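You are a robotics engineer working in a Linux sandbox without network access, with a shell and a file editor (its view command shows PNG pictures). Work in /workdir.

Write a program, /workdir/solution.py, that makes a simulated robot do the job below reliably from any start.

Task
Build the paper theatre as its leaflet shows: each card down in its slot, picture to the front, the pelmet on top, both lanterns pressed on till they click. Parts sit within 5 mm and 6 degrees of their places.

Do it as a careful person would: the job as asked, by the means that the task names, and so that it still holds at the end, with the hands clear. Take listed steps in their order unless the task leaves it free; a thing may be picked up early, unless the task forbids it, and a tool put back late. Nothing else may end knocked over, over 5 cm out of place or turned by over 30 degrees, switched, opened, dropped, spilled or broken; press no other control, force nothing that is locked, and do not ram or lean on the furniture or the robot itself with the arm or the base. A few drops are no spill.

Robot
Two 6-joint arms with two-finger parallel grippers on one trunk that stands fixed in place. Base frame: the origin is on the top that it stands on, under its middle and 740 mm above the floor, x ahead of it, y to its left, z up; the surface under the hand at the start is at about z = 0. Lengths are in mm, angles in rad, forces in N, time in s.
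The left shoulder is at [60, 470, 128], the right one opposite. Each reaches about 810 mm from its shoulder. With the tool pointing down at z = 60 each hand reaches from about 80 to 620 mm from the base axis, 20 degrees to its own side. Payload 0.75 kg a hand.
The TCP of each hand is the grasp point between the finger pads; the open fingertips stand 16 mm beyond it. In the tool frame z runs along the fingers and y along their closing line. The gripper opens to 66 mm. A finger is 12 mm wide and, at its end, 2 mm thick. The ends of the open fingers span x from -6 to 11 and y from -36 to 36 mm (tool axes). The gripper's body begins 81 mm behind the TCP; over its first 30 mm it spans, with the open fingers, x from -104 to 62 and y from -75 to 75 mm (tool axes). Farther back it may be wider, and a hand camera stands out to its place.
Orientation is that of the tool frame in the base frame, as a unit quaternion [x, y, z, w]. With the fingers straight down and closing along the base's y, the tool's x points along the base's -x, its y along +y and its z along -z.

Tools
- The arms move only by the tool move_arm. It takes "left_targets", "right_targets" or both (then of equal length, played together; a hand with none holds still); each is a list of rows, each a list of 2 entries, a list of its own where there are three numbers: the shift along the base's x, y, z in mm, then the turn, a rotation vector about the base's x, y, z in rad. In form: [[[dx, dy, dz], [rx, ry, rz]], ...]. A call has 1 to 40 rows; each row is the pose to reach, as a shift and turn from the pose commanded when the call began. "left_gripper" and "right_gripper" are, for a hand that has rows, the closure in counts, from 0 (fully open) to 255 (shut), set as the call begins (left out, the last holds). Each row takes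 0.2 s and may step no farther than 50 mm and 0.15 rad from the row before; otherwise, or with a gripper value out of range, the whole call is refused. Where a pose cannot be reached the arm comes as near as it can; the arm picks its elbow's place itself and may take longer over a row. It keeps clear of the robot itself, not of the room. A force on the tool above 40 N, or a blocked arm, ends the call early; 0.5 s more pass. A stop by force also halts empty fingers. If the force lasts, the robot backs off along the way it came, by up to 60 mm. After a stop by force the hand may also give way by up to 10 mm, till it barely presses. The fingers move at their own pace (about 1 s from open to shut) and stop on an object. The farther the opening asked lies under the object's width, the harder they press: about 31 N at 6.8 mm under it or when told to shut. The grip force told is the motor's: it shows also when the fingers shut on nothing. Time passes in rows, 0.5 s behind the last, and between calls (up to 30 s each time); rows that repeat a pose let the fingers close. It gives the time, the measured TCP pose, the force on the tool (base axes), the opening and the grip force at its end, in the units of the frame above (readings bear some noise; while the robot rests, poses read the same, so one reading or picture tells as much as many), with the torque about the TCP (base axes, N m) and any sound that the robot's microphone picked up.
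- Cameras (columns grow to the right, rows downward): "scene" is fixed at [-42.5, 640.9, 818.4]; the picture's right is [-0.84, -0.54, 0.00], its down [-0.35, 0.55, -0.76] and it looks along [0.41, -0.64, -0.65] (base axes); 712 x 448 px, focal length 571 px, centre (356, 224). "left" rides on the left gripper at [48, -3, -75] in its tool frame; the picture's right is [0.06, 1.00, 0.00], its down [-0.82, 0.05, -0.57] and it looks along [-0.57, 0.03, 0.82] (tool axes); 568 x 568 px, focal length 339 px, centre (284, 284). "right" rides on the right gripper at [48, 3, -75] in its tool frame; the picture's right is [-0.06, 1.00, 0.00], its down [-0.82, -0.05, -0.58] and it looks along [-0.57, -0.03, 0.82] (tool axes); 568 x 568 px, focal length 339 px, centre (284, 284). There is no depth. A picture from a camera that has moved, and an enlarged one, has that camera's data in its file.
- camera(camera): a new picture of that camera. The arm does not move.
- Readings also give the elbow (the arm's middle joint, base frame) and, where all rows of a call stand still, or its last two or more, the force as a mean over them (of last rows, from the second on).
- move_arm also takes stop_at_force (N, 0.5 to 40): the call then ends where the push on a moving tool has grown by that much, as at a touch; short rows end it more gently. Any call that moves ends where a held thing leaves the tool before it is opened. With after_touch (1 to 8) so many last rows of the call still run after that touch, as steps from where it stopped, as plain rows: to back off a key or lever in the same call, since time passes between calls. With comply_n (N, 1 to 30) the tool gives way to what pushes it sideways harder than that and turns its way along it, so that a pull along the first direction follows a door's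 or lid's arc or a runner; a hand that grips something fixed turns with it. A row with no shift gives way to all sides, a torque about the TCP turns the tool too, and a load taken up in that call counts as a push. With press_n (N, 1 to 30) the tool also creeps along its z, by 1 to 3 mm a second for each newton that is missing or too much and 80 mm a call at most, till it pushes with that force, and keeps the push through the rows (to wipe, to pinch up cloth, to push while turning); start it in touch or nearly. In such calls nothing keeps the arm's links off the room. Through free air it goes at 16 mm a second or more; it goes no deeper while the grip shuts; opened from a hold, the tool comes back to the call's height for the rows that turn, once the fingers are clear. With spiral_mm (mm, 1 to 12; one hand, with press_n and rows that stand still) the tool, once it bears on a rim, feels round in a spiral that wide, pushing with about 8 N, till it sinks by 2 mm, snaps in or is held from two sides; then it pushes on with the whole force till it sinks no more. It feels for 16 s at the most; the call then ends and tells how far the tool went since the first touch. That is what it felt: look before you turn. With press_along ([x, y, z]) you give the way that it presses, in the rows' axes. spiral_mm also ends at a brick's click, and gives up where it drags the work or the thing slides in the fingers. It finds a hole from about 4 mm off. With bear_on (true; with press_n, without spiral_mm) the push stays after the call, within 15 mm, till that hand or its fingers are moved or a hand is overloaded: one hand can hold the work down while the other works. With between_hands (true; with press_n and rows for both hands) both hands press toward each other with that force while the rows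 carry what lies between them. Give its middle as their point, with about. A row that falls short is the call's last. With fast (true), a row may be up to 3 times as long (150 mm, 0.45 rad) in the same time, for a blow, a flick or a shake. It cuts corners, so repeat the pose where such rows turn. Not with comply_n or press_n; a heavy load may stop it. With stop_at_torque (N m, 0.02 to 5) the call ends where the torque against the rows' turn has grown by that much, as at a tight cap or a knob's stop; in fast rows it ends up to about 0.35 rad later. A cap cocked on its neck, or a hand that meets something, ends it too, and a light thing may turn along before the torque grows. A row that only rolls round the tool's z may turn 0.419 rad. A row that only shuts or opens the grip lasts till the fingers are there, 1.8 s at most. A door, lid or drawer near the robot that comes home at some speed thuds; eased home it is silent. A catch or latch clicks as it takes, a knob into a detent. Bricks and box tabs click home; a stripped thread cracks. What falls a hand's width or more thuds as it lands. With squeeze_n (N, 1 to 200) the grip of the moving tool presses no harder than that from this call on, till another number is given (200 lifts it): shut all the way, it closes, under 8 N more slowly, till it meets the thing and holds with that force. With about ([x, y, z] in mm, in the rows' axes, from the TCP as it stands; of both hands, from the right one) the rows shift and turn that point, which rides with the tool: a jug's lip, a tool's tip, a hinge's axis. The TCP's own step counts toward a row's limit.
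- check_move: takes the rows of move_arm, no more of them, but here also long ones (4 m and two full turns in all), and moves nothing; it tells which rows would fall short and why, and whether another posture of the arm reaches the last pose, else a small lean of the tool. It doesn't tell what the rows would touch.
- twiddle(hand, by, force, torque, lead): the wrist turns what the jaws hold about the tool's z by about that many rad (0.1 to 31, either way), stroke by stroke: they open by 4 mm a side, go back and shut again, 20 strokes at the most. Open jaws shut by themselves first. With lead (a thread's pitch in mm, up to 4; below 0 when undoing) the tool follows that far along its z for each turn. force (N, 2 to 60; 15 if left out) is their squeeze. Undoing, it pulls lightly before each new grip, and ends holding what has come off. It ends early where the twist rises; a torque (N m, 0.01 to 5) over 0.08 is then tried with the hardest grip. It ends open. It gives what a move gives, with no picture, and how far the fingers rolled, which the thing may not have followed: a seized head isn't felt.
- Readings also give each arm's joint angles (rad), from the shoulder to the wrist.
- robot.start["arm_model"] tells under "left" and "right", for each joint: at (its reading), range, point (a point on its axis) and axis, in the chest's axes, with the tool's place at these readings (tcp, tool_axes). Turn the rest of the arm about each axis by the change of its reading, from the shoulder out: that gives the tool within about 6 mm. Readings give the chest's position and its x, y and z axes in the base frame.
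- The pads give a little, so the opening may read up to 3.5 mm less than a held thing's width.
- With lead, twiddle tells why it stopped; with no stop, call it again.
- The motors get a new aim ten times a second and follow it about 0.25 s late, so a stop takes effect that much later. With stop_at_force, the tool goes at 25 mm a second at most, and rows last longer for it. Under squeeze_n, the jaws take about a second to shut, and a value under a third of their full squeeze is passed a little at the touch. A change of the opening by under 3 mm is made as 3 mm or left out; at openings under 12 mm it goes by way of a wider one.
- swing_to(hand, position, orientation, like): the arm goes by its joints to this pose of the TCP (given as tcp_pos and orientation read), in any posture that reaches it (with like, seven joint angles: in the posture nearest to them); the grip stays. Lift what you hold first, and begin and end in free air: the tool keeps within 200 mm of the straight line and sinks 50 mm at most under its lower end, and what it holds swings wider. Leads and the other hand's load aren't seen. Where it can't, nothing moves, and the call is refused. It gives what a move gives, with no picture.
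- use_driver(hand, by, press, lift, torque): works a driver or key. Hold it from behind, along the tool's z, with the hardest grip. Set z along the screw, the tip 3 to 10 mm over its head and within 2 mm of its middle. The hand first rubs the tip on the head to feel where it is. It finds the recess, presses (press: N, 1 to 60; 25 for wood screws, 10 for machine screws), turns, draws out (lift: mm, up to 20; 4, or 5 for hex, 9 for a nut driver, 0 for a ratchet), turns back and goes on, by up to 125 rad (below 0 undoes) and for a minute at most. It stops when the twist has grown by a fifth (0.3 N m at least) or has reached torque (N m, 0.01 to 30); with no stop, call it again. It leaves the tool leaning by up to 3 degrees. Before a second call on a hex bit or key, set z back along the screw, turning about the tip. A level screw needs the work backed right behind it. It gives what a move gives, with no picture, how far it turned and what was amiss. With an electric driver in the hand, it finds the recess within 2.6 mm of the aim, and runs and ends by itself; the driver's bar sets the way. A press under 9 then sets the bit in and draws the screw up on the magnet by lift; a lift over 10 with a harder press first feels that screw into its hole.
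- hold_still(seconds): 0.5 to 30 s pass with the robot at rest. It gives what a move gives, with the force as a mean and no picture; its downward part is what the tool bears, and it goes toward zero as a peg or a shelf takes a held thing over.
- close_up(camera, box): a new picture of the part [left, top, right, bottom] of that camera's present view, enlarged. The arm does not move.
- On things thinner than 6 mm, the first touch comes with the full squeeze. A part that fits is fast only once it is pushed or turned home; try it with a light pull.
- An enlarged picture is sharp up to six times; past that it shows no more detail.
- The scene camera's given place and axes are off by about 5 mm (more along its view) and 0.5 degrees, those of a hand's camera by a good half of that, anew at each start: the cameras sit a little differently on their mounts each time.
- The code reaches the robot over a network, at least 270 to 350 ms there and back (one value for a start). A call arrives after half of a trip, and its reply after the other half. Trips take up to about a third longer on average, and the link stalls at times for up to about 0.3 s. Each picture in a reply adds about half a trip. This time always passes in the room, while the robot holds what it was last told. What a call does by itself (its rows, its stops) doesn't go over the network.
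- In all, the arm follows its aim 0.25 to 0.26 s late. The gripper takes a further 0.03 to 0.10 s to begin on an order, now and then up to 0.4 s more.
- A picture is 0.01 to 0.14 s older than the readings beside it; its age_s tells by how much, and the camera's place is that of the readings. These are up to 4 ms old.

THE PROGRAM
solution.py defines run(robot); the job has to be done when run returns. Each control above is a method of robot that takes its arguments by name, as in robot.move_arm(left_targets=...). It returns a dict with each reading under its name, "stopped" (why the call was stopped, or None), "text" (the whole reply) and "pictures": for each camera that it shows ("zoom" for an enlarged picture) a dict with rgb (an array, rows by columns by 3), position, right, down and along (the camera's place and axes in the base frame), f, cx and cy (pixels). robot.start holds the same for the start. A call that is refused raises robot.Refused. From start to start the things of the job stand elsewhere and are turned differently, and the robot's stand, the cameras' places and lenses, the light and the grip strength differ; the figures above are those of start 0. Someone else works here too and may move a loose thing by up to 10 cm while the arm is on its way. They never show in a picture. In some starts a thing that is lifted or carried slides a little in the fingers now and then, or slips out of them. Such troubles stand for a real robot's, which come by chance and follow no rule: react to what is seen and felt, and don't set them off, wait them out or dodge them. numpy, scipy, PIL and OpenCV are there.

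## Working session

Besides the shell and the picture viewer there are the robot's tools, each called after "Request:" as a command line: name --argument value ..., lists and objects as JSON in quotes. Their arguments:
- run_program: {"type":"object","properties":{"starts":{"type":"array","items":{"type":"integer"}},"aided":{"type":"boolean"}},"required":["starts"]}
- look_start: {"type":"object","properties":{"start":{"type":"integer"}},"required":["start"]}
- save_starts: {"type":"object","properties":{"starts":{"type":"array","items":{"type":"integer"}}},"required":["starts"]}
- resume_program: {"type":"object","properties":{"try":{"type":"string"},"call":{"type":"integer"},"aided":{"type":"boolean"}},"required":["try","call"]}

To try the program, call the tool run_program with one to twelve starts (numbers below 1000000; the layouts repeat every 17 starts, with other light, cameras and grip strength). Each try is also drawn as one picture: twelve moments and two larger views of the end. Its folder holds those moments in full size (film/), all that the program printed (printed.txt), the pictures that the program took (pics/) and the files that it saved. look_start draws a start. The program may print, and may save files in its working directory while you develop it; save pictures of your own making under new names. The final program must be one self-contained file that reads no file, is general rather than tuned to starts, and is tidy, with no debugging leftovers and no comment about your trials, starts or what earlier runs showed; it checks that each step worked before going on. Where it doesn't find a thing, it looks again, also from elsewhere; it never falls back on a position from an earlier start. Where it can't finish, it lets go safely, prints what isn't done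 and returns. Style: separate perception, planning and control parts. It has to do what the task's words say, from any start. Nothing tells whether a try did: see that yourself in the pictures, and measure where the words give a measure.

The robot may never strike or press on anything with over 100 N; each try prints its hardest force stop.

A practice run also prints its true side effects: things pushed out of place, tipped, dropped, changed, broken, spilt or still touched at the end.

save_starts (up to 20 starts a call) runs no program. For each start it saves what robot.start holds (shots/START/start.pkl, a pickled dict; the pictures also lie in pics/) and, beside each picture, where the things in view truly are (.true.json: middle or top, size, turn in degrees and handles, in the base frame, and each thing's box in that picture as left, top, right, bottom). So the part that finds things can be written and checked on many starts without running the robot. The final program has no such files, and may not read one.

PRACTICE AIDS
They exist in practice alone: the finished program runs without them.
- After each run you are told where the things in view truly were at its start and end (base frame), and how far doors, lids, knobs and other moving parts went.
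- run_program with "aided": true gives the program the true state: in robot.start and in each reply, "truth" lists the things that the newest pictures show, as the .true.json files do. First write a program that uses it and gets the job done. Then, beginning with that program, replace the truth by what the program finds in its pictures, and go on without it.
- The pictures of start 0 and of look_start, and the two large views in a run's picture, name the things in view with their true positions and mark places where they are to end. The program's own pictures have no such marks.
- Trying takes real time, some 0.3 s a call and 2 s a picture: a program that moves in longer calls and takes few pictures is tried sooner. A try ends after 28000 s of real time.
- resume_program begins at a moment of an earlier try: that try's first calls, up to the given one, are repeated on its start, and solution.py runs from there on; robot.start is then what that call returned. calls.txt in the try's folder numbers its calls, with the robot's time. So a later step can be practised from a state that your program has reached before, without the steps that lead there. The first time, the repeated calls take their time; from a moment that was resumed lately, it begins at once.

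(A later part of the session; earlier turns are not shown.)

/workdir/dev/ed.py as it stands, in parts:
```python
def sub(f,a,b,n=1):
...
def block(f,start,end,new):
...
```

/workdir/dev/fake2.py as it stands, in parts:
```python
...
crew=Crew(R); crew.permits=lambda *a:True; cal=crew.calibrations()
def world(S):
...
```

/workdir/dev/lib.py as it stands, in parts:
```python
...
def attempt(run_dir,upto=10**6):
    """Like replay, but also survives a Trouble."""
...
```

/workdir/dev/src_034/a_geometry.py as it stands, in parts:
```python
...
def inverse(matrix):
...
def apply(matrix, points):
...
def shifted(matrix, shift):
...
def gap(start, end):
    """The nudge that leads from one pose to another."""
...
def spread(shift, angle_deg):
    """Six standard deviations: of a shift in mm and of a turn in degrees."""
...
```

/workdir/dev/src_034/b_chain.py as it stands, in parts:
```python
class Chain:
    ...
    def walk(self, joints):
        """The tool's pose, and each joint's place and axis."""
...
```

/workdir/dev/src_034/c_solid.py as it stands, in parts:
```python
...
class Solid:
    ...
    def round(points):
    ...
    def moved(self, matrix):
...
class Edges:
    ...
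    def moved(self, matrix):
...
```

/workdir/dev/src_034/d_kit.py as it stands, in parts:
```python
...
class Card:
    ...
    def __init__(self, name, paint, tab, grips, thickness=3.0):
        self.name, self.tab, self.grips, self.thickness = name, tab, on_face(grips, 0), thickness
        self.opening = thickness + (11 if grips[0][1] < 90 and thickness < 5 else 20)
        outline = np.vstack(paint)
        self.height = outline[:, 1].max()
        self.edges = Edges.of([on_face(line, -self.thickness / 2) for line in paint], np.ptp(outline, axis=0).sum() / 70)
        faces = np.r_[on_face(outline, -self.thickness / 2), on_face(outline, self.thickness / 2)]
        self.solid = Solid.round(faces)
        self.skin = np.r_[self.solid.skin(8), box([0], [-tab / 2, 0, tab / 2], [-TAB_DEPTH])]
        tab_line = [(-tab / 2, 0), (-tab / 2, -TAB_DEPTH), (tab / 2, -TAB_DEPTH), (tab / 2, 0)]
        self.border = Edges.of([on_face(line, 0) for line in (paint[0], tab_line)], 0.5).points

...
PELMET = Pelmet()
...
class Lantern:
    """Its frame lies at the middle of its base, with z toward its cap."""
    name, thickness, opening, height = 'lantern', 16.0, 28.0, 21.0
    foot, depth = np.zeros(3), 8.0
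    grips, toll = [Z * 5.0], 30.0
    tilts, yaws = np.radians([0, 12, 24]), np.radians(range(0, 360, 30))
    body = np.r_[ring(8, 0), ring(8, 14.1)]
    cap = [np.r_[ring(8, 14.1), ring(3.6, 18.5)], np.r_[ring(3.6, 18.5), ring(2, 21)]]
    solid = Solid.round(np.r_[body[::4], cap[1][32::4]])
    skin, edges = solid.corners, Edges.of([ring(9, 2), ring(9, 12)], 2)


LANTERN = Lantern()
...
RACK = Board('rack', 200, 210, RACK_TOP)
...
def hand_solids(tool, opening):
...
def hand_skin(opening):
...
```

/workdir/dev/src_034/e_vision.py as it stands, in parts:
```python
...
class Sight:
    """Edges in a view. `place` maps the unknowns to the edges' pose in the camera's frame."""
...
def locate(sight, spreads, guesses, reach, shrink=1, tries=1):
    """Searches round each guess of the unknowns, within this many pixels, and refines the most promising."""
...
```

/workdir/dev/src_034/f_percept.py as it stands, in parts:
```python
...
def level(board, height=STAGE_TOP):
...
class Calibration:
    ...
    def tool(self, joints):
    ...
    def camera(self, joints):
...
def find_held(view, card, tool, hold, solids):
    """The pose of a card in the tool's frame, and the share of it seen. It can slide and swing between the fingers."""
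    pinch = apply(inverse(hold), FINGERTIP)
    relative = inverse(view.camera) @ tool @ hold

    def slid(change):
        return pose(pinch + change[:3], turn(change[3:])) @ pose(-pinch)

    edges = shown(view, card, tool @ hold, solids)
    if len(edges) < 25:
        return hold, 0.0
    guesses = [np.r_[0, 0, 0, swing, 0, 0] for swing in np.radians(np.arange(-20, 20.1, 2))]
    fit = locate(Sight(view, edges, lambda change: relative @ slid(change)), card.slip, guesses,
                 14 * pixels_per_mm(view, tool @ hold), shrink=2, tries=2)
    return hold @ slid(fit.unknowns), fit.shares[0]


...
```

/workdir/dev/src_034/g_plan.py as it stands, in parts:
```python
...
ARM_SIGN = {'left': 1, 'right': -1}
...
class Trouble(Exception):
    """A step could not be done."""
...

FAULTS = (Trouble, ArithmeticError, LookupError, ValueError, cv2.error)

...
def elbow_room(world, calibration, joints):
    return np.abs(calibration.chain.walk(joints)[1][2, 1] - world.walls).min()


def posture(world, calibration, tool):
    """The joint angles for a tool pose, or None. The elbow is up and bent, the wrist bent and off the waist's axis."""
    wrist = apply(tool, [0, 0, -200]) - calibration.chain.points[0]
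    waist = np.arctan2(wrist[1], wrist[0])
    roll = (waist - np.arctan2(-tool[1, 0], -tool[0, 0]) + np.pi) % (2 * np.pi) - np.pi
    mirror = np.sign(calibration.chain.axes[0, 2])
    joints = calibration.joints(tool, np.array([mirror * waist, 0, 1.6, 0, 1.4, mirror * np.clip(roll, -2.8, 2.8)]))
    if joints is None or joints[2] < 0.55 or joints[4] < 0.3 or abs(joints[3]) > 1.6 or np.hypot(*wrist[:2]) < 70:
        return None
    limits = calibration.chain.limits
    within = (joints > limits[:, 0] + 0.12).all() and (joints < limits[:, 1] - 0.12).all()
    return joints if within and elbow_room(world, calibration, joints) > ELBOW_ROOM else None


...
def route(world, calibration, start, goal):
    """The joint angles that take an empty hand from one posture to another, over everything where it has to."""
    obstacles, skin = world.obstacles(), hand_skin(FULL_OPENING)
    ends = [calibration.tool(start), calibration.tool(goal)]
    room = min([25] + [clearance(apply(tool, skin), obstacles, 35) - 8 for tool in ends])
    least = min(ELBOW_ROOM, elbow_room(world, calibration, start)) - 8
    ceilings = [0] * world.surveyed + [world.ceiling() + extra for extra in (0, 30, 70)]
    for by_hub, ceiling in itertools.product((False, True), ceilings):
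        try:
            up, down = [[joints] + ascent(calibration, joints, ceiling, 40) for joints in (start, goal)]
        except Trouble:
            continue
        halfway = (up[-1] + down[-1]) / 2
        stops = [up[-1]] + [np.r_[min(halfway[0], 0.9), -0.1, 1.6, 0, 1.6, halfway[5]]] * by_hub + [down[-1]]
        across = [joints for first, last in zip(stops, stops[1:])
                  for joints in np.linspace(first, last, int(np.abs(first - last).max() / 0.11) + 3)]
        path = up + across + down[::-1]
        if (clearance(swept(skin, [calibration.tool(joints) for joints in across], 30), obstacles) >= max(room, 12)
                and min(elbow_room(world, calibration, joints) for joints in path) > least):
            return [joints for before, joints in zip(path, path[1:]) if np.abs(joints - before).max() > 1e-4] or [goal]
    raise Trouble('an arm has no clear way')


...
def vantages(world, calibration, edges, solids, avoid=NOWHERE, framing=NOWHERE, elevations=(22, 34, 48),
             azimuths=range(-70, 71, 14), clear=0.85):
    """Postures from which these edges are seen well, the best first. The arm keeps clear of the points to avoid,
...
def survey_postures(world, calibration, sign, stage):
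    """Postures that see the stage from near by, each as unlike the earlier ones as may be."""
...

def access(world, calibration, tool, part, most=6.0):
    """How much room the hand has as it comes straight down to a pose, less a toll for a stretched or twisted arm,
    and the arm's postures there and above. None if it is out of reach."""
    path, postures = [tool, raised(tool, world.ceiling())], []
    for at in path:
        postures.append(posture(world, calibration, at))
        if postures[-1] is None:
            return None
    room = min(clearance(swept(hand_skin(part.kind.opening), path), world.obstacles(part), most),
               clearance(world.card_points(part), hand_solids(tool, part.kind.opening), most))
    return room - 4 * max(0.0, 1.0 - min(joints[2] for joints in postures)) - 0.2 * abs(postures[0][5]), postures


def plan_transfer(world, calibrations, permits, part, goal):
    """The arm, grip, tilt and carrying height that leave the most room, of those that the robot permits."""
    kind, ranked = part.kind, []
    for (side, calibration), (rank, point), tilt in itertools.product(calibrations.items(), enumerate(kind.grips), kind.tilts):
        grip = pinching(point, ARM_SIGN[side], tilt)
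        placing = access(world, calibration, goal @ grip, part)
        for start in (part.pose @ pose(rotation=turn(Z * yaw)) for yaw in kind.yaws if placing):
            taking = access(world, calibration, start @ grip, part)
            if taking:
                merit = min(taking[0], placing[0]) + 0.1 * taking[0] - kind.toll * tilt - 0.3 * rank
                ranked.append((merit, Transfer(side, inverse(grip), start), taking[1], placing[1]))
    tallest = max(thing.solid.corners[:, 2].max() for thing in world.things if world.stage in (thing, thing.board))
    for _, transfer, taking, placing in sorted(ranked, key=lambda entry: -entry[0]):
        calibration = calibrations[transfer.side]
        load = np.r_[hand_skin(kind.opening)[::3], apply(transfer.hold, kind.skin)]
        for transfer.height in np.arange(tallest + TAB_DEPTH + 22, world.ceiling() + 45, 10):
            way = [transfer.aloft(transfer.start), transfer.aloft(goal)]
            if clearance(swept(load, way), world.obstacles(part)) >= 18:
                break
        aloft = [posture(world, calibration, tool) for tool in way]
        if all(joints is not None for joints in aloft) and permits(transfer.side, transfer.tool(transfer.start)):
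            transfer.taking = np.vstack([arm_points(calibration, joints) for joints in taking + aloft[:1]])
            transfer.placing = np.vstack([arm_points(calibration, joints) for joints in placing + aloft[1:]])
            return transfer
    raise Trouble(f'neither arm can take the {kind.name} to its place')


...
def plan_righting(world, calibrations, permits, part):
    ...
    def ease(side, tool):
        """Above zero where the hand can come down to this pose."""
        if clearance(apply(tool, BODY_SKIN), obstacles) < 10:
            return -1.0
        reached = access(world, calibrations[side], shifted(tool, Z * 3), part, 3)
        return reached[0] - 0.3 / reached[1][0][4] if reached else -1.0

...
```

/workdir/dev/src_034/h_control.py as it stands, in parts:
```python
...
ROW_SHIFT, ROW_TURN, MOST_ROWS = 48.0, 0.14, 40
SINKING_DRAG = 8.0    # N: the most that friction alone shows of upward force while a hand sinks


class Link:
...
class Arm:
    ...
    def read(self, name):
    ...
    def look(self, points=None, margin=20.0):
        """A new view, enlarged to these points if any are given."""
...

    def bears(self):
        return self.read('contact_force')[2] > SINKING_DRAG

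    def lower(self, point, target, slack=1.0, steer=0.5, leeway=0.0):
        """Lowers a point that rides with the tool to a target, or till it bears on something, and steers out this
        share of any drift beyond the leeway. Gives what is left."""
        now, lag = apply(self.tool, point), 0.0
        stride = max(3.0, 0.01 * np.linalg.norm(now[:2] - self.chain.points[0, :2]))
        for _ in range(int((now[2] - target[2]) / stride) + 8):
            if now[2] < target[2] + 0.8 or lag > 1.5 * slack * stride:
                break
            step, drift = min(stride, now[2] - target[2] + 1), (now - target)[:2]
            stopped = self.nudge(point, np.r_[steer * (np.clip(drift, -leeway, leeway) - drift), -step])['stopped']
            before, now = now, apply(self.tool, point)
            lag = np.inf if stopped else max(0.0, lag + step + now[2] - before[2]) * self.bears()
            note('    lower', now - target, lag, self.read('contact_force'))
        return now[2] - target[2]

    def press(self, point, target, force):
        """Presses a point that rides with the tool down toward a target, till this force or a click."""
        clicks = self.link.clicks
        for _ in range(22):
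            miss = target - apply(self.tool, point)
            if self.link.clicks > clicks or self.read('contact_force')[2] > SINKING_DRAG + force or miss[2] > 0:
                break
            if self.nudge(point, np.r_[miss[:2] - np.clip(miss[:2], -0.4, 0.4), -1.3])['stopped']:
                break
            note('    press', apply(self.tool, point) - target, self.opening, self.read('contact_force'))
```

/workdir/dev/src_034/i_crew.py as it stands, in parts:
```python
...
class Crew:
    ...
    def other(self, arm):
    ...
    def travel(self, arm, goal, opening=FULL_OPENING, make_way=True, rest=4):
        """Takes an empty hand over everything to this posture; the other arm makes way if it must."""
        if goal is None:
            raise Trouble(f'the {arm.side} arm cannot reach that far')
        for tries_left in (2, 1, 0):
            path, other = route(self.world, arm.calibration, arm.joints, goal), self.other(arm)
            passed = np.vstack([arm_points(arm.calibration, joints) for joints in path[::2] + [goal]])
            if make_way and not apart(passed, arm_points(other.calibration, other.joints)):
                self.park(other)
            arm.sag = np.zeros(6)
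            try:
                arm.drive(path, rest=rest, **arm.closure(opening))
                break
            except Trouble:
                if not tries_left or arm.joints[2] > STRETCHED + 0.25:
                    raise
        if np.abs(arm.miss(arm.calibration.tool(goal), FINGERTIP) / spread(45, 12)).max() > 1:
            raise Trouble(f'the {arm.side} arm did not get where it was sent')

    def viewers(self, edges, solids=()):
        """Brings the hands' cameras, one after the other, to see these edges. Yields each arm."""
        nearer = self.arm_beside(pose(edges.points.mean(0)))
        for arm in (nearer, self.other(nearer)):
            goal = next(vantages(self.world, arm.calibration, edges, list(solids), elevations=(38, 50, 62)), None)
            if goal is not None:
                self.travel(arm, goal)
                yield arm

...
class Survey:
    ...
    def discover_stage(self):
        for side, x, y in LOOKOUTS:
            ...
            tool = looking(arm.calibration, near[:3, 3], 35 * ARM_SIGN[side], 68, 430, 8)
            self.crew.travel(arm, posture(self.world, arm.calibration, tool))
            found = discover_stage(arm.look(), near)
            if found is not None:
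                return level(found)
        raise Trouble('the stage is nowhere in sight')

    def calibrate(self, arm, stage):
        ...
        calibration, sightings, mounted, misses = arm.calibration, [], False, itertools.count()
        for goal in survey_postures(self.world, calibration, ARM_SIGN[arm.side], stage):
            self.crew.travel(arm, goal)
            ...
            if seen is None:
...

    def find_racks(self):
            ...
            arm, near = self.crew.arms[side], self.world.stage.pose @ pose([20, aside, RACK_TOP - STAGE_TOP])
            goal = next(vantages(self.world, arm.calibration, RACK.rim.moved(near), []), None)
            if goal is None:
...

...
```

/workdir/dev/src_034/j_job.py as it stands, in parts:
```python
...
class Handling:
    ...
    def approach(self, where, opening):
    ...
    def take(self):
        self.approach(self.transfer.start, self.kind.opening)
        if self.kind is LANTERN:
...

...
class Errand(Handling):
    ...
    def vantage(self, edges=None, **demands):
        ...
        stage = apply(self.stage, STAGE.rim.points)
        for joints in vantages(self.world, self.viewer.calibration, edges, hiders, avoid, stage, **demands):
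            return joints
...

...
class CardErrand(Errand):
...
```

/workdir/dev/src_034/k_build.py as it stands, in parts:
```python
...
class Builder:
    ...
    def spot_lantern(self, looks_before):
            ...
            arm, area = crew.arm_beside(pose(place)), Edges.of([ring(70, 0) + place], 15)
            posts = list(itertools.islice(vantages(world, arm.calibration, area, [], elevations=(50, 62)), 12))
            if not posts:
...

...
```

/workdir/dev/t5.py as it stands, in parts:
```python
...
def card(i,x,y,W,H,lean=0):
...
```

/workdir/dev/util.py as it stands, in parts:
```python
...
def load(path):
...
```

View /workdir/view/a.png

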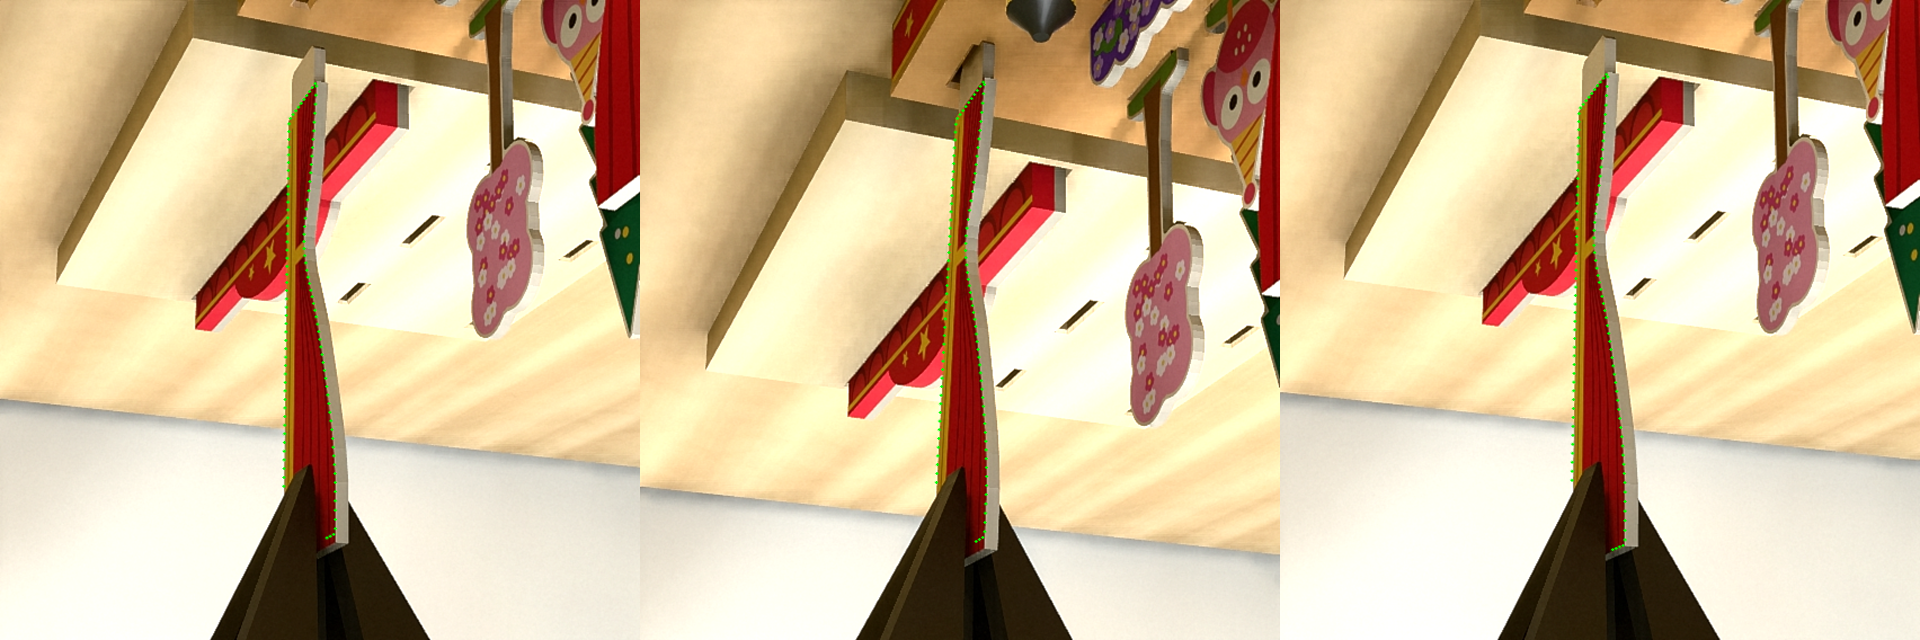

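```bash
cd /workdir && cat > /tmp/hv.py <<'EOF'
import sys
exec(open('/workdir/dev/lib.py').read())
out=[]
_sh=CardErrand.see_hold; _ph=CardErrand.push_home; _me=CardErrand.measure
_fh=find_held
last={}
def find_held(view,card,tool,hold,solids):
    h,s=_fh(view,card,tool,hold,solids)
    if card is not PELMET and last.get('want'):
        vs=[hold,h]
        for sx in (0.4,0.8):
            old=card.slip; card.slip=spread([sx,2,3],[10,.02,.02])
            h2,_=_fh(view,card,tool,hold,solids); card.slip=old
            d=gap(np.eye(4),inverse(hold)@h2)
            vs.append(h2)
        eye=apply(inverse(tool@h),view.camera[:3,3])
        last['vs']=vs; last['az']=np.degrees(np.arctan2(abs(eye[1]),-eye[0])); last['want']=False
    return h,s
def measure(self):
    if not hasattr(self,'first'): last['want']=True
    _me(self)
    if not hasattr(self,'first'): self.first=dict(last); self.tries=0
    self.tries+=1
CardErrand.measure=measure
_fin=CardErrand.finish
def finish(self):
    if self.kind is not PELMET:
        P=[apply(inverse(self.mouth)@self.arm.tool@h,self.kind.foot) for h in self.first['vs']]
        out.append((run_dir,self.kind.name,self.arm.side,self.tries,self.first['az'],np.array(P)))
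    _fin(self)
CardErrand.finish=finish
for run_dir in sys.argv[2:]:
    attempt(run_dir)
pickle.dump(out,open(sys.argv[1],'wb'))
EOF
(SRC=dev/src_034 timeout 560 python3 /tmp/hv.py /tmp/hv1.pkl runs/034_start{37,45,46,47,48} > /tmp/hv1.txt 2>&1 &) ; SRC=dev/src_034 timeout 560 python3 /tmp/hv.py /tmp/hv2.pkl runs/034_start{49,50,51,54,55}; sleep 15; cat /tmp/hv1.txt; ls -la /tmp/hv?.pkl
```

```text
The theatre is built.
The theatre is built.
The theatre is built.
The theatre is built.
The theatre is built.
The theatre is built.
The theatre is built.
The theatre is built.
The theatre is built.
The theatre is built.
-rw-r--r-- 1 agent agent 9899 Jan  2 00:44 /tmp/hv1.pkl
-rw-r--r-- 1 agent agent 9899 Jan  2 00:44 /tmp/hv2.pkl
```

```bash
cd /workdir && python3 - <<'EOF'
import pickle,numpy as np,collections
np.set_printoptions(precision=1,suppress=True,linewidth=200)
o=pickle.load(open('/tmp/hv1.pkl','rb'))+pickle.load(open('/tmp/hv2.pkl','rb'))
D=collections.defaultdict(list)
for r,n,s,t,az,P in o:
    D[n].append((az,P))
    if az>58: print(r[-2:],n,s,t,round(az),'y',P[:,1],'x',P[:,0])
for n,v in D.items():
    P=np.array([p for _,p in v]); print(n,'az',np.mean([a for a,_ in v]).round(),'rms y',np.sqrt((P[:,:,1]**2).mean(0)),'rms x',np.sqrt((P[:,:,0]**2).mean(0)),'mean x',P[:,1,0].mean().round(1))
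EOF
```

```text
37 right curtain right 1 70 y [ 0.8  0.3 -1.3 -1.5] x [-0.1 -0.   0.6  0.6]
45 right curtain right 1 59 y [ 0.9 -1.1 -0.1  2.3] x [ 0.5  0.5 -0.1 -1.5]
46 right curtain right 1 59 y [ 0.5 -1.7 -0.8 -0.5] x [ 0.1  0.1 -0.4 -0.6]
47 blossom tree right 1 69 y [ 1.1 -0.5 -1.2 -1.5] x [-0.1 -0.1  0.2  0.3]
47 right curtain right 2 68 y [-3.7 -5.1 -5.6 -5.6] x [-0.3 -0.3 -0.1 -0.1]
48 right curtain right 1 59 y [ 0.   0.4  0.1 -0. ] x [0.6 0.6 0.8 0.8]
51 right curtain right 2 71 y [ 0.7 -5.4 -3.3 -0.3] x [ 0.3  0.3 -0.4 -1.4]
54 blossom tree right 1 71 y [ 2.2 -0.5  1.8  2.6] x [ 0.4  0.3 -0.5 -0.7]
54 right curtain right 2 70 y [ 0.1 -4.9 -1.1 -0.4] x [ 0.7  0.8 -0.6 -0.9]
55 fir tree right 1 58 y [ 1.3  0.  -0.7 -1.2] x [0.4 0.4 0.8 1.1]
55 blossom tree right 1 72 y [ 0.5 -0.8  0.4  0.7] x [-0.1 -0.2 -0.6 -0.6]
55 right curtain right 2 72 y [ 0.7 -1.   1.7  1.9] x [-0.2 -0.3 -1.1 -1.2]
flower bed az 31.0 rms y [1.  0.7 0.8 1.2] rms x [0.5 0.5 0.9 1.3] mean x 0.0
goose az 40.0 rms y [1.1 1.1 1.1 1.8] rms x [0.5 0.5 1.1 2. ] mean x 0.1
owl az 26.0 rms y [1.7 1.5 1.3 1.2] rms x [0.4 0.4 1.4 1.9] mean x -0.0
cake az 15.0 rms y [1.4 1.2 1.1 1.1] rms x [1.1 1.  1.3 1.5] mean x -0.2
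hills az 10.0 rms y [3.  1.7 1.6 1.6] rms x [1.4 1.4 1.  1.2] mean x 1.0
fir tree az 40.0 rms y [0.9 0.8 1.5 1.8] rms x [0.6 0.6 1.  1.3] mean x 0.0
blossom tree az 44.0 rms y [1.  0.5 0.7 0.9] rms x [0.5 0.5 0.6 0.7] mean x 0.0
night sky az 35.0 rms y [3.5 2.9 2.9 3. ] rms x [1.6 1.6 1.9 2. ] mean x 0.3
left curtain az 44.0 rms y [0.9 0.9 1.  1.1] rms x [0.5 0.5 0.6 0.6] mean x 0.2
right curtain az 64.0 rms y [1.4 3.  2.2 2.2] rms x [0.5 0.5 0.6 1. ] mean x 0.3
```

```bash
cd /workdir && cat > /tmp/e1.py <<'EOF'
exec(open('/workdir/dev/ed.py').read())
sub('g_plan.py',"""    return np.abs(calibration.chain.walk(joints)[1][2, 1] - world.walls).min()
""","""    return np.diff([world.walls[0], calibration.chain.walk(joints)[1][2, 1], world.walls[1]]).min()
""")
sub('g_plan.py','''FAULTS = (''','''class NoWay(Trouble):
    """An arm that has not moved yet has no clear way to its goal."""


FAULTS = (''')
sub('g_plan.py',"raise Trouble('an arm has no clear way')","raise NoWay('an arm has no clear way')")
sub('g_plan.py','''def access(world, calibration, tool, part, most=6.0):''','''def access(world, calibration, tool, part, opening, most=6.0):''')
sub('g_plan.py','''hand_skin(part.kind.opening), path)''','''hand_skin(opening), path)''')
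sub('g_plan.py','''hand_solids(tool, part.kind.opening), most))''','''hand_solids(tool, opening), most))''')
sub('g_plan.py','''access(world, calibration, goal @ grip, part)''','''access(world, calibration, goal @ grip, part, kind.opening)''')
sub('g_plan.py','''access(world, calibration, start @ grip, part)''','''access(world, calibration, start @ grip, part, kind.span)''')
sub('g_plan.py','''shifted(tool, Z * 3), part, 3)''','''shifted(tool, Z * 3), part, LANTERN.span, 3)''')
sub('d_kit.py','''        self.opening = thickness + (11 if grips[0][1] < 90 and thickness < 5 else 20)
''','''        self.span = thickness + 20    # of the fingers as they take it; among the cards on the stage they open less
        self.opening = self.span if grips[0][1] > 90 or thickness > 5 else thickness + 11
''')
sub('d_kit.py','''    name, thickness, opening, height = 'lantern', 16.0, 28.0, 21.0
''','''    name, thickness, height = 'lantern', 16.0, 21.0
    span = opening = 28.0
''')
sub('j_job.py','''self.approach(self.transfer.start, self.kind.opening)''','''self.approach(self.transfer.start, self.kind.span)''')
sub('h_control.py','''SINKING_DRAG = 8.0    # N: the most that friction alone shows of upward force while a hand sinks
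''','''SINKING_DRAG = 8.0    # N: the most that friction alone shows of upward force while a hand sinks
FIRM_TOUCH = 14.0     # N beyond that
''')
sub('h_control.py','''    def bears(self):
        return self.read('contact_force')[2] > SINKING_DRAG
''','''    def bears(self, force=0.0):
        return self.read('contact_force')[2] > SINKING_DRAG + force
''')
sub('h_control.py','''or lag > 1.5 * slack * stride:''','''or lag > 1.5 * slack * stride or self.bears(FIRM_TOUCH):''')
sub('h_control.py','''or self.read('contact_force')[2] > SINKING_DRAG + force or''','''or self.bears(force) or''')
sub('f_percept.py','''    guesses = [np.r_[0, 0, 0, swing, 0, 0] for swing in np.radians(np.arange(-20, 20.1, 2))]
    fit = locate(Sight(view, edges, lambda change: relative @ slid(change)), card.slip, guesses,
''','''    eye = np.abs(inverse(relative)[:2, 3])
    doubt = spread(0.4 * X * (eye[1] > 2 * eye[0]), 0)    # nearly edge on, a shift across its plane looks like a slide
    guesses = [np.r_[0, 0, 0, swing, 0, 0] for swing in np.radians(np.arange(-20, 20.1, 2))]
    fit = locate(Sight(view, edges, lambda change: relative @ slid(change)), np.maximum(card.slip, doubt), guesses,
''')
sub('i_crew.py','''    def viewers(self, edges, solids=()):''','''    def visit(self, arm, goals):
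        """Takes the arm in turn to those of these postures that it has a way to. Yields at each."""
        for goal in goals:
            with contextlib.suppress(NoWay):
                yield self.travel(arm, goal)

    def viewers(self, edges, solids=()):''')
EOF
python3 /tmp/e1.py; cat src/0_head.py src/a_geometry.py src/f_percept2.py
```

```text
"""Builds the paper theatre: lanterns, cards and pelmet, in the order of its leaflet."""
import functools
import itertools
from dataclasses import dataclass, replace

import cv2
import numpy as np
from scipy.optimize import least_squares, minimize
from scipy.spatial import ConvexHull
from scipy.spatial.distance import cdist
from scipy.spatial.transform import Rotation
# ======================================================================================================
# Geometry: poses are 4 x 4 matrices, lengths in mm, angles in rad
# ======================================================================================================

X, Y, Z = np.eye(3)


def turn(rotvec):
    return cv2.Rodrigues(np.asarray(rotvec, float))[0]


def rotvec_of(rotation):
    return Rotation.from_matrix(rotation).as_rotvec()


def pose(position=(0, 0, 0), rotation=np.eye(3)):
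    matrix = np.eye(4)
    matrix[:3, :3], matrix[:3, 3] = rotation, position
    return matrix


def twist(six):
    """The pose given by a shift and a rotation vector."""
    return pose(six[:3], turn(six[3:]))


def inverse(matrix):
    return pose(-matrix[:3, :3].T @ matrix[:3, 3], matrix[:3, :3].T)


def apply(matrix, points):
    return np.asarray(points, float) @ matrix[:3, :3].T + matrix[:3, 3]


def nudged(matrix, six):
    """The pose shifted along, and turned about, the outer frame's axes."""
    return pose(matrix[:3, 3] + six[:3], turn(six[3:]) @ matrix[:3, :3])


def shifted(matrix, shift):
    return pose(matrix[:3, 3] + shift, matrix[:3, :3])


def gap(start, end):
    """The nudge that leads from one pose to another."""
    return np.r_[end[:3, 3] - start[:3, 3], rotvec_of(end[:3, :3] @ start[:3, :3].T)]


def unit(vectors):
    vectors = np.asarray(vectors, float)
    return vectors / np.maximum(np.linalg.norm(vectors, axis=-1, keepdims=True), 1e-9)


def spread(shift, angle_deg):
    """Six standard deviations: of a shift in mm and of a turn in degrees."""
    return np.r_[np.broadcast_to(shift, 3), np.radians(np.broadcast_to(angle_deg, 3))].astype(float)
def ramp(values, start, end):
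    return np.clip((values - start) / (end - start), 0, 1)


class LanternView:
    """How much each pixel of a view looks like a lantern's yellow body, and like its black cap, from -1 to 1."""

    def __init__(self, view):
        self.view, self.scale = view, int(np.ceil(1000 / view.focal))
        enlarged = cv2.resize(cv2.GaussianBlur(view.rgb, (0, 0), 0.5), None, fx=self.scale, fy=self.scale)
        red, green, blue = (enlarged.transpose(2, 0, 1) + 3) / float(np.percentile(view.rgb[..., 0], 90))
        yellow = np.minimum.reduce([ramp(blue / green, 0.56, 0.34), ramp(np.abs(green / red - 0.8), 0.24, 0.14),
                                    ramp(green - blue, 0.1, 0.22)])
        self.vivid = (yellow > 0.5) & (green - blue > 0.3)    # the boards' shaded sides are a duller yellow
        self.looks = [2 * yellow - 1, 2 * ramp(red, 0.55, 0.3) - 1]

    def spots(self):
        """The middles of the yellow patches."""
        _, _, stats, middles = cv2.connectedComponentsWithStats(self.vivid.astype(np.uint8))
        return (middles[1:][stats[1:, cv2.CC_STAT_AREA] > 12 * self.scale ** 2] + 0.5) / self.scale

    def cover(self, where):
        """For the body and the cap of a lantern at this pose: the sum of the looks that it covers, and its area."""
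        relative = inverse(self.view.camera) @ where
        outlines = [self.scale * self.view.pixels(apply(relative, points)).clip(-100, 700)
                    for points in [LANTERN.body] + LANTERN.cap]
        low = np.floor(np.vstack(outlines).min(0)) - 2
        size = (np.vstack(outlines).max(0) + 3 - low).astype(int)
        masks = np.zeros((2, size[1], size[0]), np.uint8)
        for index in (0, 1, 2) if inverse(relative)[2, 3] > LANTERN.body[:, 2].max() else (1, 2, 0):
            hull = cv2.convexHull(np.round((outlines[index] - low - 0.5) * 16).astype(np.int32))
            for layer, mask in enumerate(masks):
                cv2.fillConvexPoly(mask, hull, int(layer == min(index, 1)), cv2.LINE_8, 4)
        seen = [cv2.warpAffine(looks, np.c_[np.eye(2), -low], size) for looks in self.looks]
        return (masks * seen).sum((1, 2), float) / self.scale ** 2, masks.sum((1, 2)) / self.scale ** 2

    def gain(self, where):
        return self.cover(where)[0].sum()


def climb(score, steps):
    """The values near zero that score best."""
    simplex = np.r_[np.zeros((1, len(steps))), np.diag(steps)]
    options = {'initial_simplex': simplex, 'xatol': 0.02, 'fatol': np.inf, 'maxfev': 300}
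    return minimize(lambda values: -score(values), simplex[0], method='Nelder-Mead', options=options).x


def resting(x, y, floor, heading=None):
    """The pose of a lantern with the middle of its body here: standing, or lying with its cap this way."""
    if heading is None:
        return pose([x, y, floor])
    return placement(x, y, heading, floor + LANTERN.thickness / 2) @ pose(-X * 7, turn(Y * np.pi / 2))


def fit_resting(looks, x, y, floor):
    """The pose of a lantern that rests near here, and how well it explains the picture."""
    def lying(heading):
        return lambda change: resting(x + change[0], y + change[1], floor, heading + change[2] / 10)

    def standing(change):
        return resting(x + change[0], y + change[1], floor)

    def fitted(guess, steps):
        return guess(climb(lambda change: looks.gain(guess(change)), steps))

    guesses = sorted(map(lying, np.arange(12) * np.pi / 6), key=lambda guess: -looks.gain(guess(np.zeros(3))))
    best = max([fitted(guess, [2, 2, 2]) for guess in guesses[:3]] + [fitted(standing, [2, 2])], key=looks.gain)
    gains, areas = looks.cover(best)
    return best, ((gains + 0.1 * areas.sum()) / (areas + 0.1 * areas.sum())).min()


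def find_lanterns(view, floors_at, near, reach):
    """The poses of the lanterns that rest within this reach of a point, the clearest first."""
    looks, found = LanternView(view), []
    for spot, floor in itertools.product(looks.spots(), (STAGE_TOP, RACK_TOP, 0.0)):
        point = view.point_at(spot, floor + 7)
        if floor in floors_at(point) and np.linalg.norm((point - near)[:2]) < reach:
            found.append(fit_resting(looks, *point[:2], floor))
            note('  lantern', apply(found[-1][0], Z * 7), found[-1][0][:3, 2], found[-1][1])
    poses = []
    for where, share in sorted(found, key=lambda entry: -entry[1]):
        if share > 0.3 and all(np.linalg.norm(where[:3, 3] - other[:3, 3]) > 15 for other in poses):
            poses.append(where)
    return poses


def find_held_lantern(views, tool, hold):
    """The pose of a lantern in the tool's frame, and how well it explains the views."""
    looks, pinch = [LanternView(view) for view in views], pose(apply(inverse(hold), FINGERTIP) + Z * 4)

    def slid(change):
        return hold @ pinch @ pose(change[:3], turn(X * change[3] / 10)) @ inverse(pinch)

    def gain(change):
        covered = [each.cover(tool @ slid(change))[0][0] / pixels_per_mm(each.view, tool @ hold) ** 2 for each in looks]
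        return sum(covered) - 0.3 * change @ change

    change = climb(gain, [1, 1.5, 1.5, 1])
    change += climb(lambda more: gain(change + more), [0.4] * 4)
    gains, areas = looks[0].cover(tool @ slid(change))
    return slid(change), gains[0] / areas[0]


def find_peg(view, near):
    """How far a peg stands from where it is expected, across the line of sight."""
    right = unit(np.cross(apply(inverse(near), view.camera[:3, 3]), -Z)) * PEG_RADIUS
    sides = Edges.of([[right + Z, right + Z * 7], [Z * 7 - right, Z - right]], 0.5)
    fit = refine([sight_of(view, sides, near)], spread([0.7, 0.7, 0.01], 0.001), radius=pixels_per_mm(view, near))
    note('  peg', fit.unknowns[:2], fit.shares[0])
    return near[:3, :3] @ fit.unknowns[:3] * (fit.shares[0] > 0.6)
```

```bash
cd /workdir && cat > /tmp/e2.py <<'EOF'
exec(open('/workdir/dev/ed.py').read())
block('g_plan.py','class NoWay(Trouble):','FAULTS = (','')
sub('g_plan.py',"    raise NoWay('an arm has no clear way')","    return None")
sub('g_plan.py','''"""The joint angles that take an empty hand from one posture to another, over everything where it has to."""
''','''"""The joint angles that take an empty hand from one posture to another, over everything if need be, or None."""
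    if goal is None:
        return None
''')
block('i_crew.py','    def visit(self','    def viewers(','''    def within_reach(self, arm, goals):
        """Those of these postures that the arm has a way to, each from where it then is."""
        return (goal for goal in goals if route(self.world, arm.calibration, arm.joints, goal))

''')
sub('i_crew.py','''        if goal is None:
            raise Trouble(f'the {arm.side} arm cannot reach that far')
''','')
sub('i_crew.py','''arm.joints, goal), self.other(arm)
''','''arm.joints, goal), self.other(arm)
            if not path:
                raise Trouble(f'the {arm.side} arm has no clear way')
''')
sub('i_crew.py','''    def viewers(self, edges, solids=()):
''','''    def vantages(self, arm, edges, solids=(), *limits, **demands):
        return self.within_reach(arm, vantages(self.world, arm.calibration, edges, list(solids), *limits, **demands))

    def viewers(self, edges, solids=()):
''')
sub('i_crew.py','''next(vantages(self.world, arm.calibration, edges, list(solids), elevations=(38, 50, 62)), None)''','''next(self.vantages(arm, edges, solids, elevations=(38, 50, 62)), None)''')
sub('i_crew.py','''            self.crew.travel(arm, posture(self.world, arm.calibration, tool))
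            found = discover_stage(arm.look(), near)
            if found is not None:
                return level(found)
''','''            for goal in self.crew.within_reach(arm, [posture(self.world, arm.calibration, tool)]):
                self.crew.travel(arm, goal)
                found = discover_stage(arm.look(), near)
                if found is not None:
                    return level(found)
''')
sub('i_crew.py','''in survey_postures(self.world, calibration, ARM_SIGN[arm.side], stage):''','''in self.crew.within_reach(arm, survey_postures(self.world, calibration, ARM_SIGN[arm.side], stage)):''')
sub('i_crew.py','''next(vantages(self.world, arm.calibration, RACK.rim.moved(near), []), None)''','''next(self.crew.vantages(arm, RACK.rim.moved(near)), None)''')
sub('k_build.py','''vantages(world, arm.calibration, area, [], elevations=(50, 62))''','''crew.vantages(arm, area, elevations=(50, 62))''')
sub('j_job.py','''vantages(self.world, self.viewer.calibration, edges, hiders, avoid, stage, **demands)''','''self.crew.vantages(self.viewer, edges, hiders, avoid, stage, **demands)''')
EOF
python3 /tmp/e2.py; python3 dev/build.py && python3 dev/undefined.py | head; cat dev/fake4.py | head -60; ls dev
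```

```text
2320 lines
unused local eye in seen_from
unused local margin in seen_from
unused local x in on_face
unused local eye in edges_from
unused local x in slot_rim
unused local y in slot_rim
unused local half in slot_rim
unused local opening in finger_edges
unused local tool in finger_solids
unused local opening in finger_solids
"""where can a lantern be taken from"""
__name__='x'; exec(open('/workdir/dev/fake2.py').read())
permits=lambda side,tool: clearance(apply(tool,hand_skin(66)),ARM_BASES,60)>12
for S in [(249,-60),(249,-110),(249,-160),(299,-60)][int(sys.argv[1])::2]:
    print(S,'columns: y from rack middle -130..130; rows: x'); w=world(S)
    for dx in (-115,-90,-75):
        row=''
        for dy in range(-130,131,20):
            x,y=S[0]+20+dx,S[1]-238+dy; fl=max(w.floors_at(np.array([x,y,0])))
            l=Thing(LANTERN,resting(x,y,fl)); w.things.append(l)
            try: t=plan_transfer(w,cal,permits,l,w.stage.pose@pose([*PEGS[0],0])); c='%d'%round(np.degrees(np.arccos(-t.tool(t.start)[2,2]))/12)
            except Trouble: c='X'
            n=0
            for h in (0.3,1.87,3.44,5.0):
                l.local=resting(x,y,fl,h)
                try: plan_righting(w,cal,permits,l); n+=1
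                except Trouble: pass
            w.things.remove(l); row+=f' {c}/{n}'
        print(S[0]+20+dx,row,flush=True)
an2.py
an3.py
an4.py
att.py
build.py
c1.pkl
c1.py
c2.py
c3.py
cal.pkl
cal12.py
cap.py
cap_0.pkl
cap_3.pkl
cap_4.pkl
cap_5.pkl
cap_6.pkl
caplib.py
devtail.py
e1.py
e2.py
e3.py
e4.py
ed.py
f1.py
f2.py
fake.py
fake2.py
fake3.py
fake4.py
fing.pkl
fing2.pkl
fit0.py
g1.py
g2.py
g3.py
g4.py
g5.py
k1.py
lg.py
lib.py
m1.py
m2.py
m3.py
m4.py
m5.py
moves.py
p1.py
p2.py
p3.py
p4.py
pv.py
q1.py
q2.py
q3.py
q4.py
q5.py
q6.py
q7.py
r1.py
r2.py
sheet.py
slides.py
sm.py
src_024
src_027
src_029
src_030
src_033
src_034
src_v1
t1.py
t2.py
t3.py
t4.py
t5.py
t6.py
tab.py
tile.py
undefined.py
util.py
x1.py
x2.py
x3.py
x4.py
x5.py
x6.py
xarm.py
xbase.py
xhead.py
xx.py
```

```bash
cd /workdir && cat dev/fake2.py; cat dev/fake3.py | head -30
```

```text
"""Dry run of the lantern and pelmet planner with perfect arms"""
exec(open('/workdir/dev/lib.py').read())
import time
st=pickle.load(open('shots/12/start.pkl','rb'))
class R: start=st
crew=Crew(R); crew.permits=lambda *a:True; cal=crew.calibrations()
def world(S):
    w=World(); w.stage=Thing(STAGE,placement(*S,0,22)); racks=[Thing(RACK,placement(S[0]+20,S[1]+d,0,16)) for d in(238,-238)]
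    w.cards=[Thing(c,pose([*s,0]),racks[r]) for c,r,s,_ in CARD_STEPS]; w.pelmet=Thing(PELMET,pose(PELMET_SLOT),racks[1]); w.things=[w.stage]+racks+w.cards+[w.pelmet]; w.surveyed=True; w.walls[0]=min(-620,S[1]-238-315+8)
    return w
def describe(tool): return f'tilt {np.degrees(np.arccos(-tool[2,2])):3.0f}'
if __name__=='__main__':
  for s in range(16):
    T={}
    for f in glob.glob(f'shots/{s}/pics/*.true.json'):
        for t in json.load(open(f))['things']: T[(t['name'],tuple(t['centre']))]=t
    pel=[t for t in T.values() if 'pelmet' in t['name']][0]['centre']; S=(pel[0]+15,pel[1]+238)
    w=world(S); crew.world=w
    ls=[Thing(LANTERN,resting(*t['centre'][:2],16,np.radians(t['yaw']) if t['tilt'] else None)) for t in T.values() if 'lantern' in t['name']]
    ls.sort(key=lambda l:not upright(l.pose)); w.things+=ls
    place=apply(w.pelmet.board.pose,[-80,0,0]); q=next(vantages(w,cal['right'],Edges.of([ring(70,0)+place],15),[],elevations=(50,62)),None)
    print(s,S,'eye',None if q is None else (cal['right'].camera(q)[:3,3]-place).round())
    for l,peg in zip(ls,PEGS):
        t0=time.time()
        try:
            for k in range(3):
                if upright(l.pose): break
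                t,goal=plan_righting(w,cal,lambda *a:True,l); c=cal[t.side]; a,b=t.tool(t.start),t.tool(goal)
                qa,qb=[posture(w,c,raised(x,w.ceiling())) for x in(a,b)]
                print('     right',t.side,l.pose[:3,2],describe(a),describe(b),'lean',np.degrees(np.arccos(goal[2,2])).round(),goal[:3,3].round(),posture(w,c,a),posture(w,c,b),len(route(w,c,qa,qb)),'%.1f'%(time.time()-t0))
                l.local=pose(goal[:3,3]*[1,1,0]) if goal[2,2]>.5 else goal
            e=LanternErrand(crew,l,pose([*peg,0])); t=e.transfer; c=cal[t.side]; v=e.vantage(); eye=e.viewer.calibration.camera(v)[:3,3]-e.goal[:3,3]
            print('   ',t.side,'room %.1f'%access(w,c,t.tool(t.start),l)[0],'roll',posture(w,c,t.tool(t.start))[5].round(1),'eye',eye.round(),'%.1f'%(time.time()-t0))
        except Trouble as x: print('    TROUBLE',x)
        l.board,l.local=w.stage,pose([*peg,0])
"""Dry run of all the errands' plans with perfect arms"""
exec(open('/workdir/dev/fake2.py').read().split("if __name__")[0])
for S in ((299,-160),(299,-110),(299,-60),(249,-60),(249,-110),(249,-160)):
    w=world(S); crew.world=w; print(S)
    for peg in PEGS: w.things.append(Thing(LANTERN,pose([*peg,0]),w.stage))
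    for p,place,E in [(p,[*st_[3],0],CardErrand) for p,st_ in zip(w.cards,CARD_STEPS)]+[(w.pelmet,PELMET_PLACE,PelmetErrand)]:
        t0=time.time()
        try:
            e=E(crew,p,pose(place)); t=e.transfer; c=cal[t.side]
            room=[access(w,c,t.tool(x),p,12)[0] for x in (p.pose,e.goal)]
            eye=e.viewer.calibration.camera(e.post)[:3,3]-e.goal[:3,3]
            print(f'   {p.kind.name:14s}{t.side:6s}',describe(t.tool(e.goal)),'h',t.height,'room',np.array(room).round(1),'eye',eye.round(),'%.1f'%(time.time()-t0))
        except Trouble as x: print('   TROUBLE',p.kind.name,x)
        p.board,p.local=w.stage,pose(place)
```

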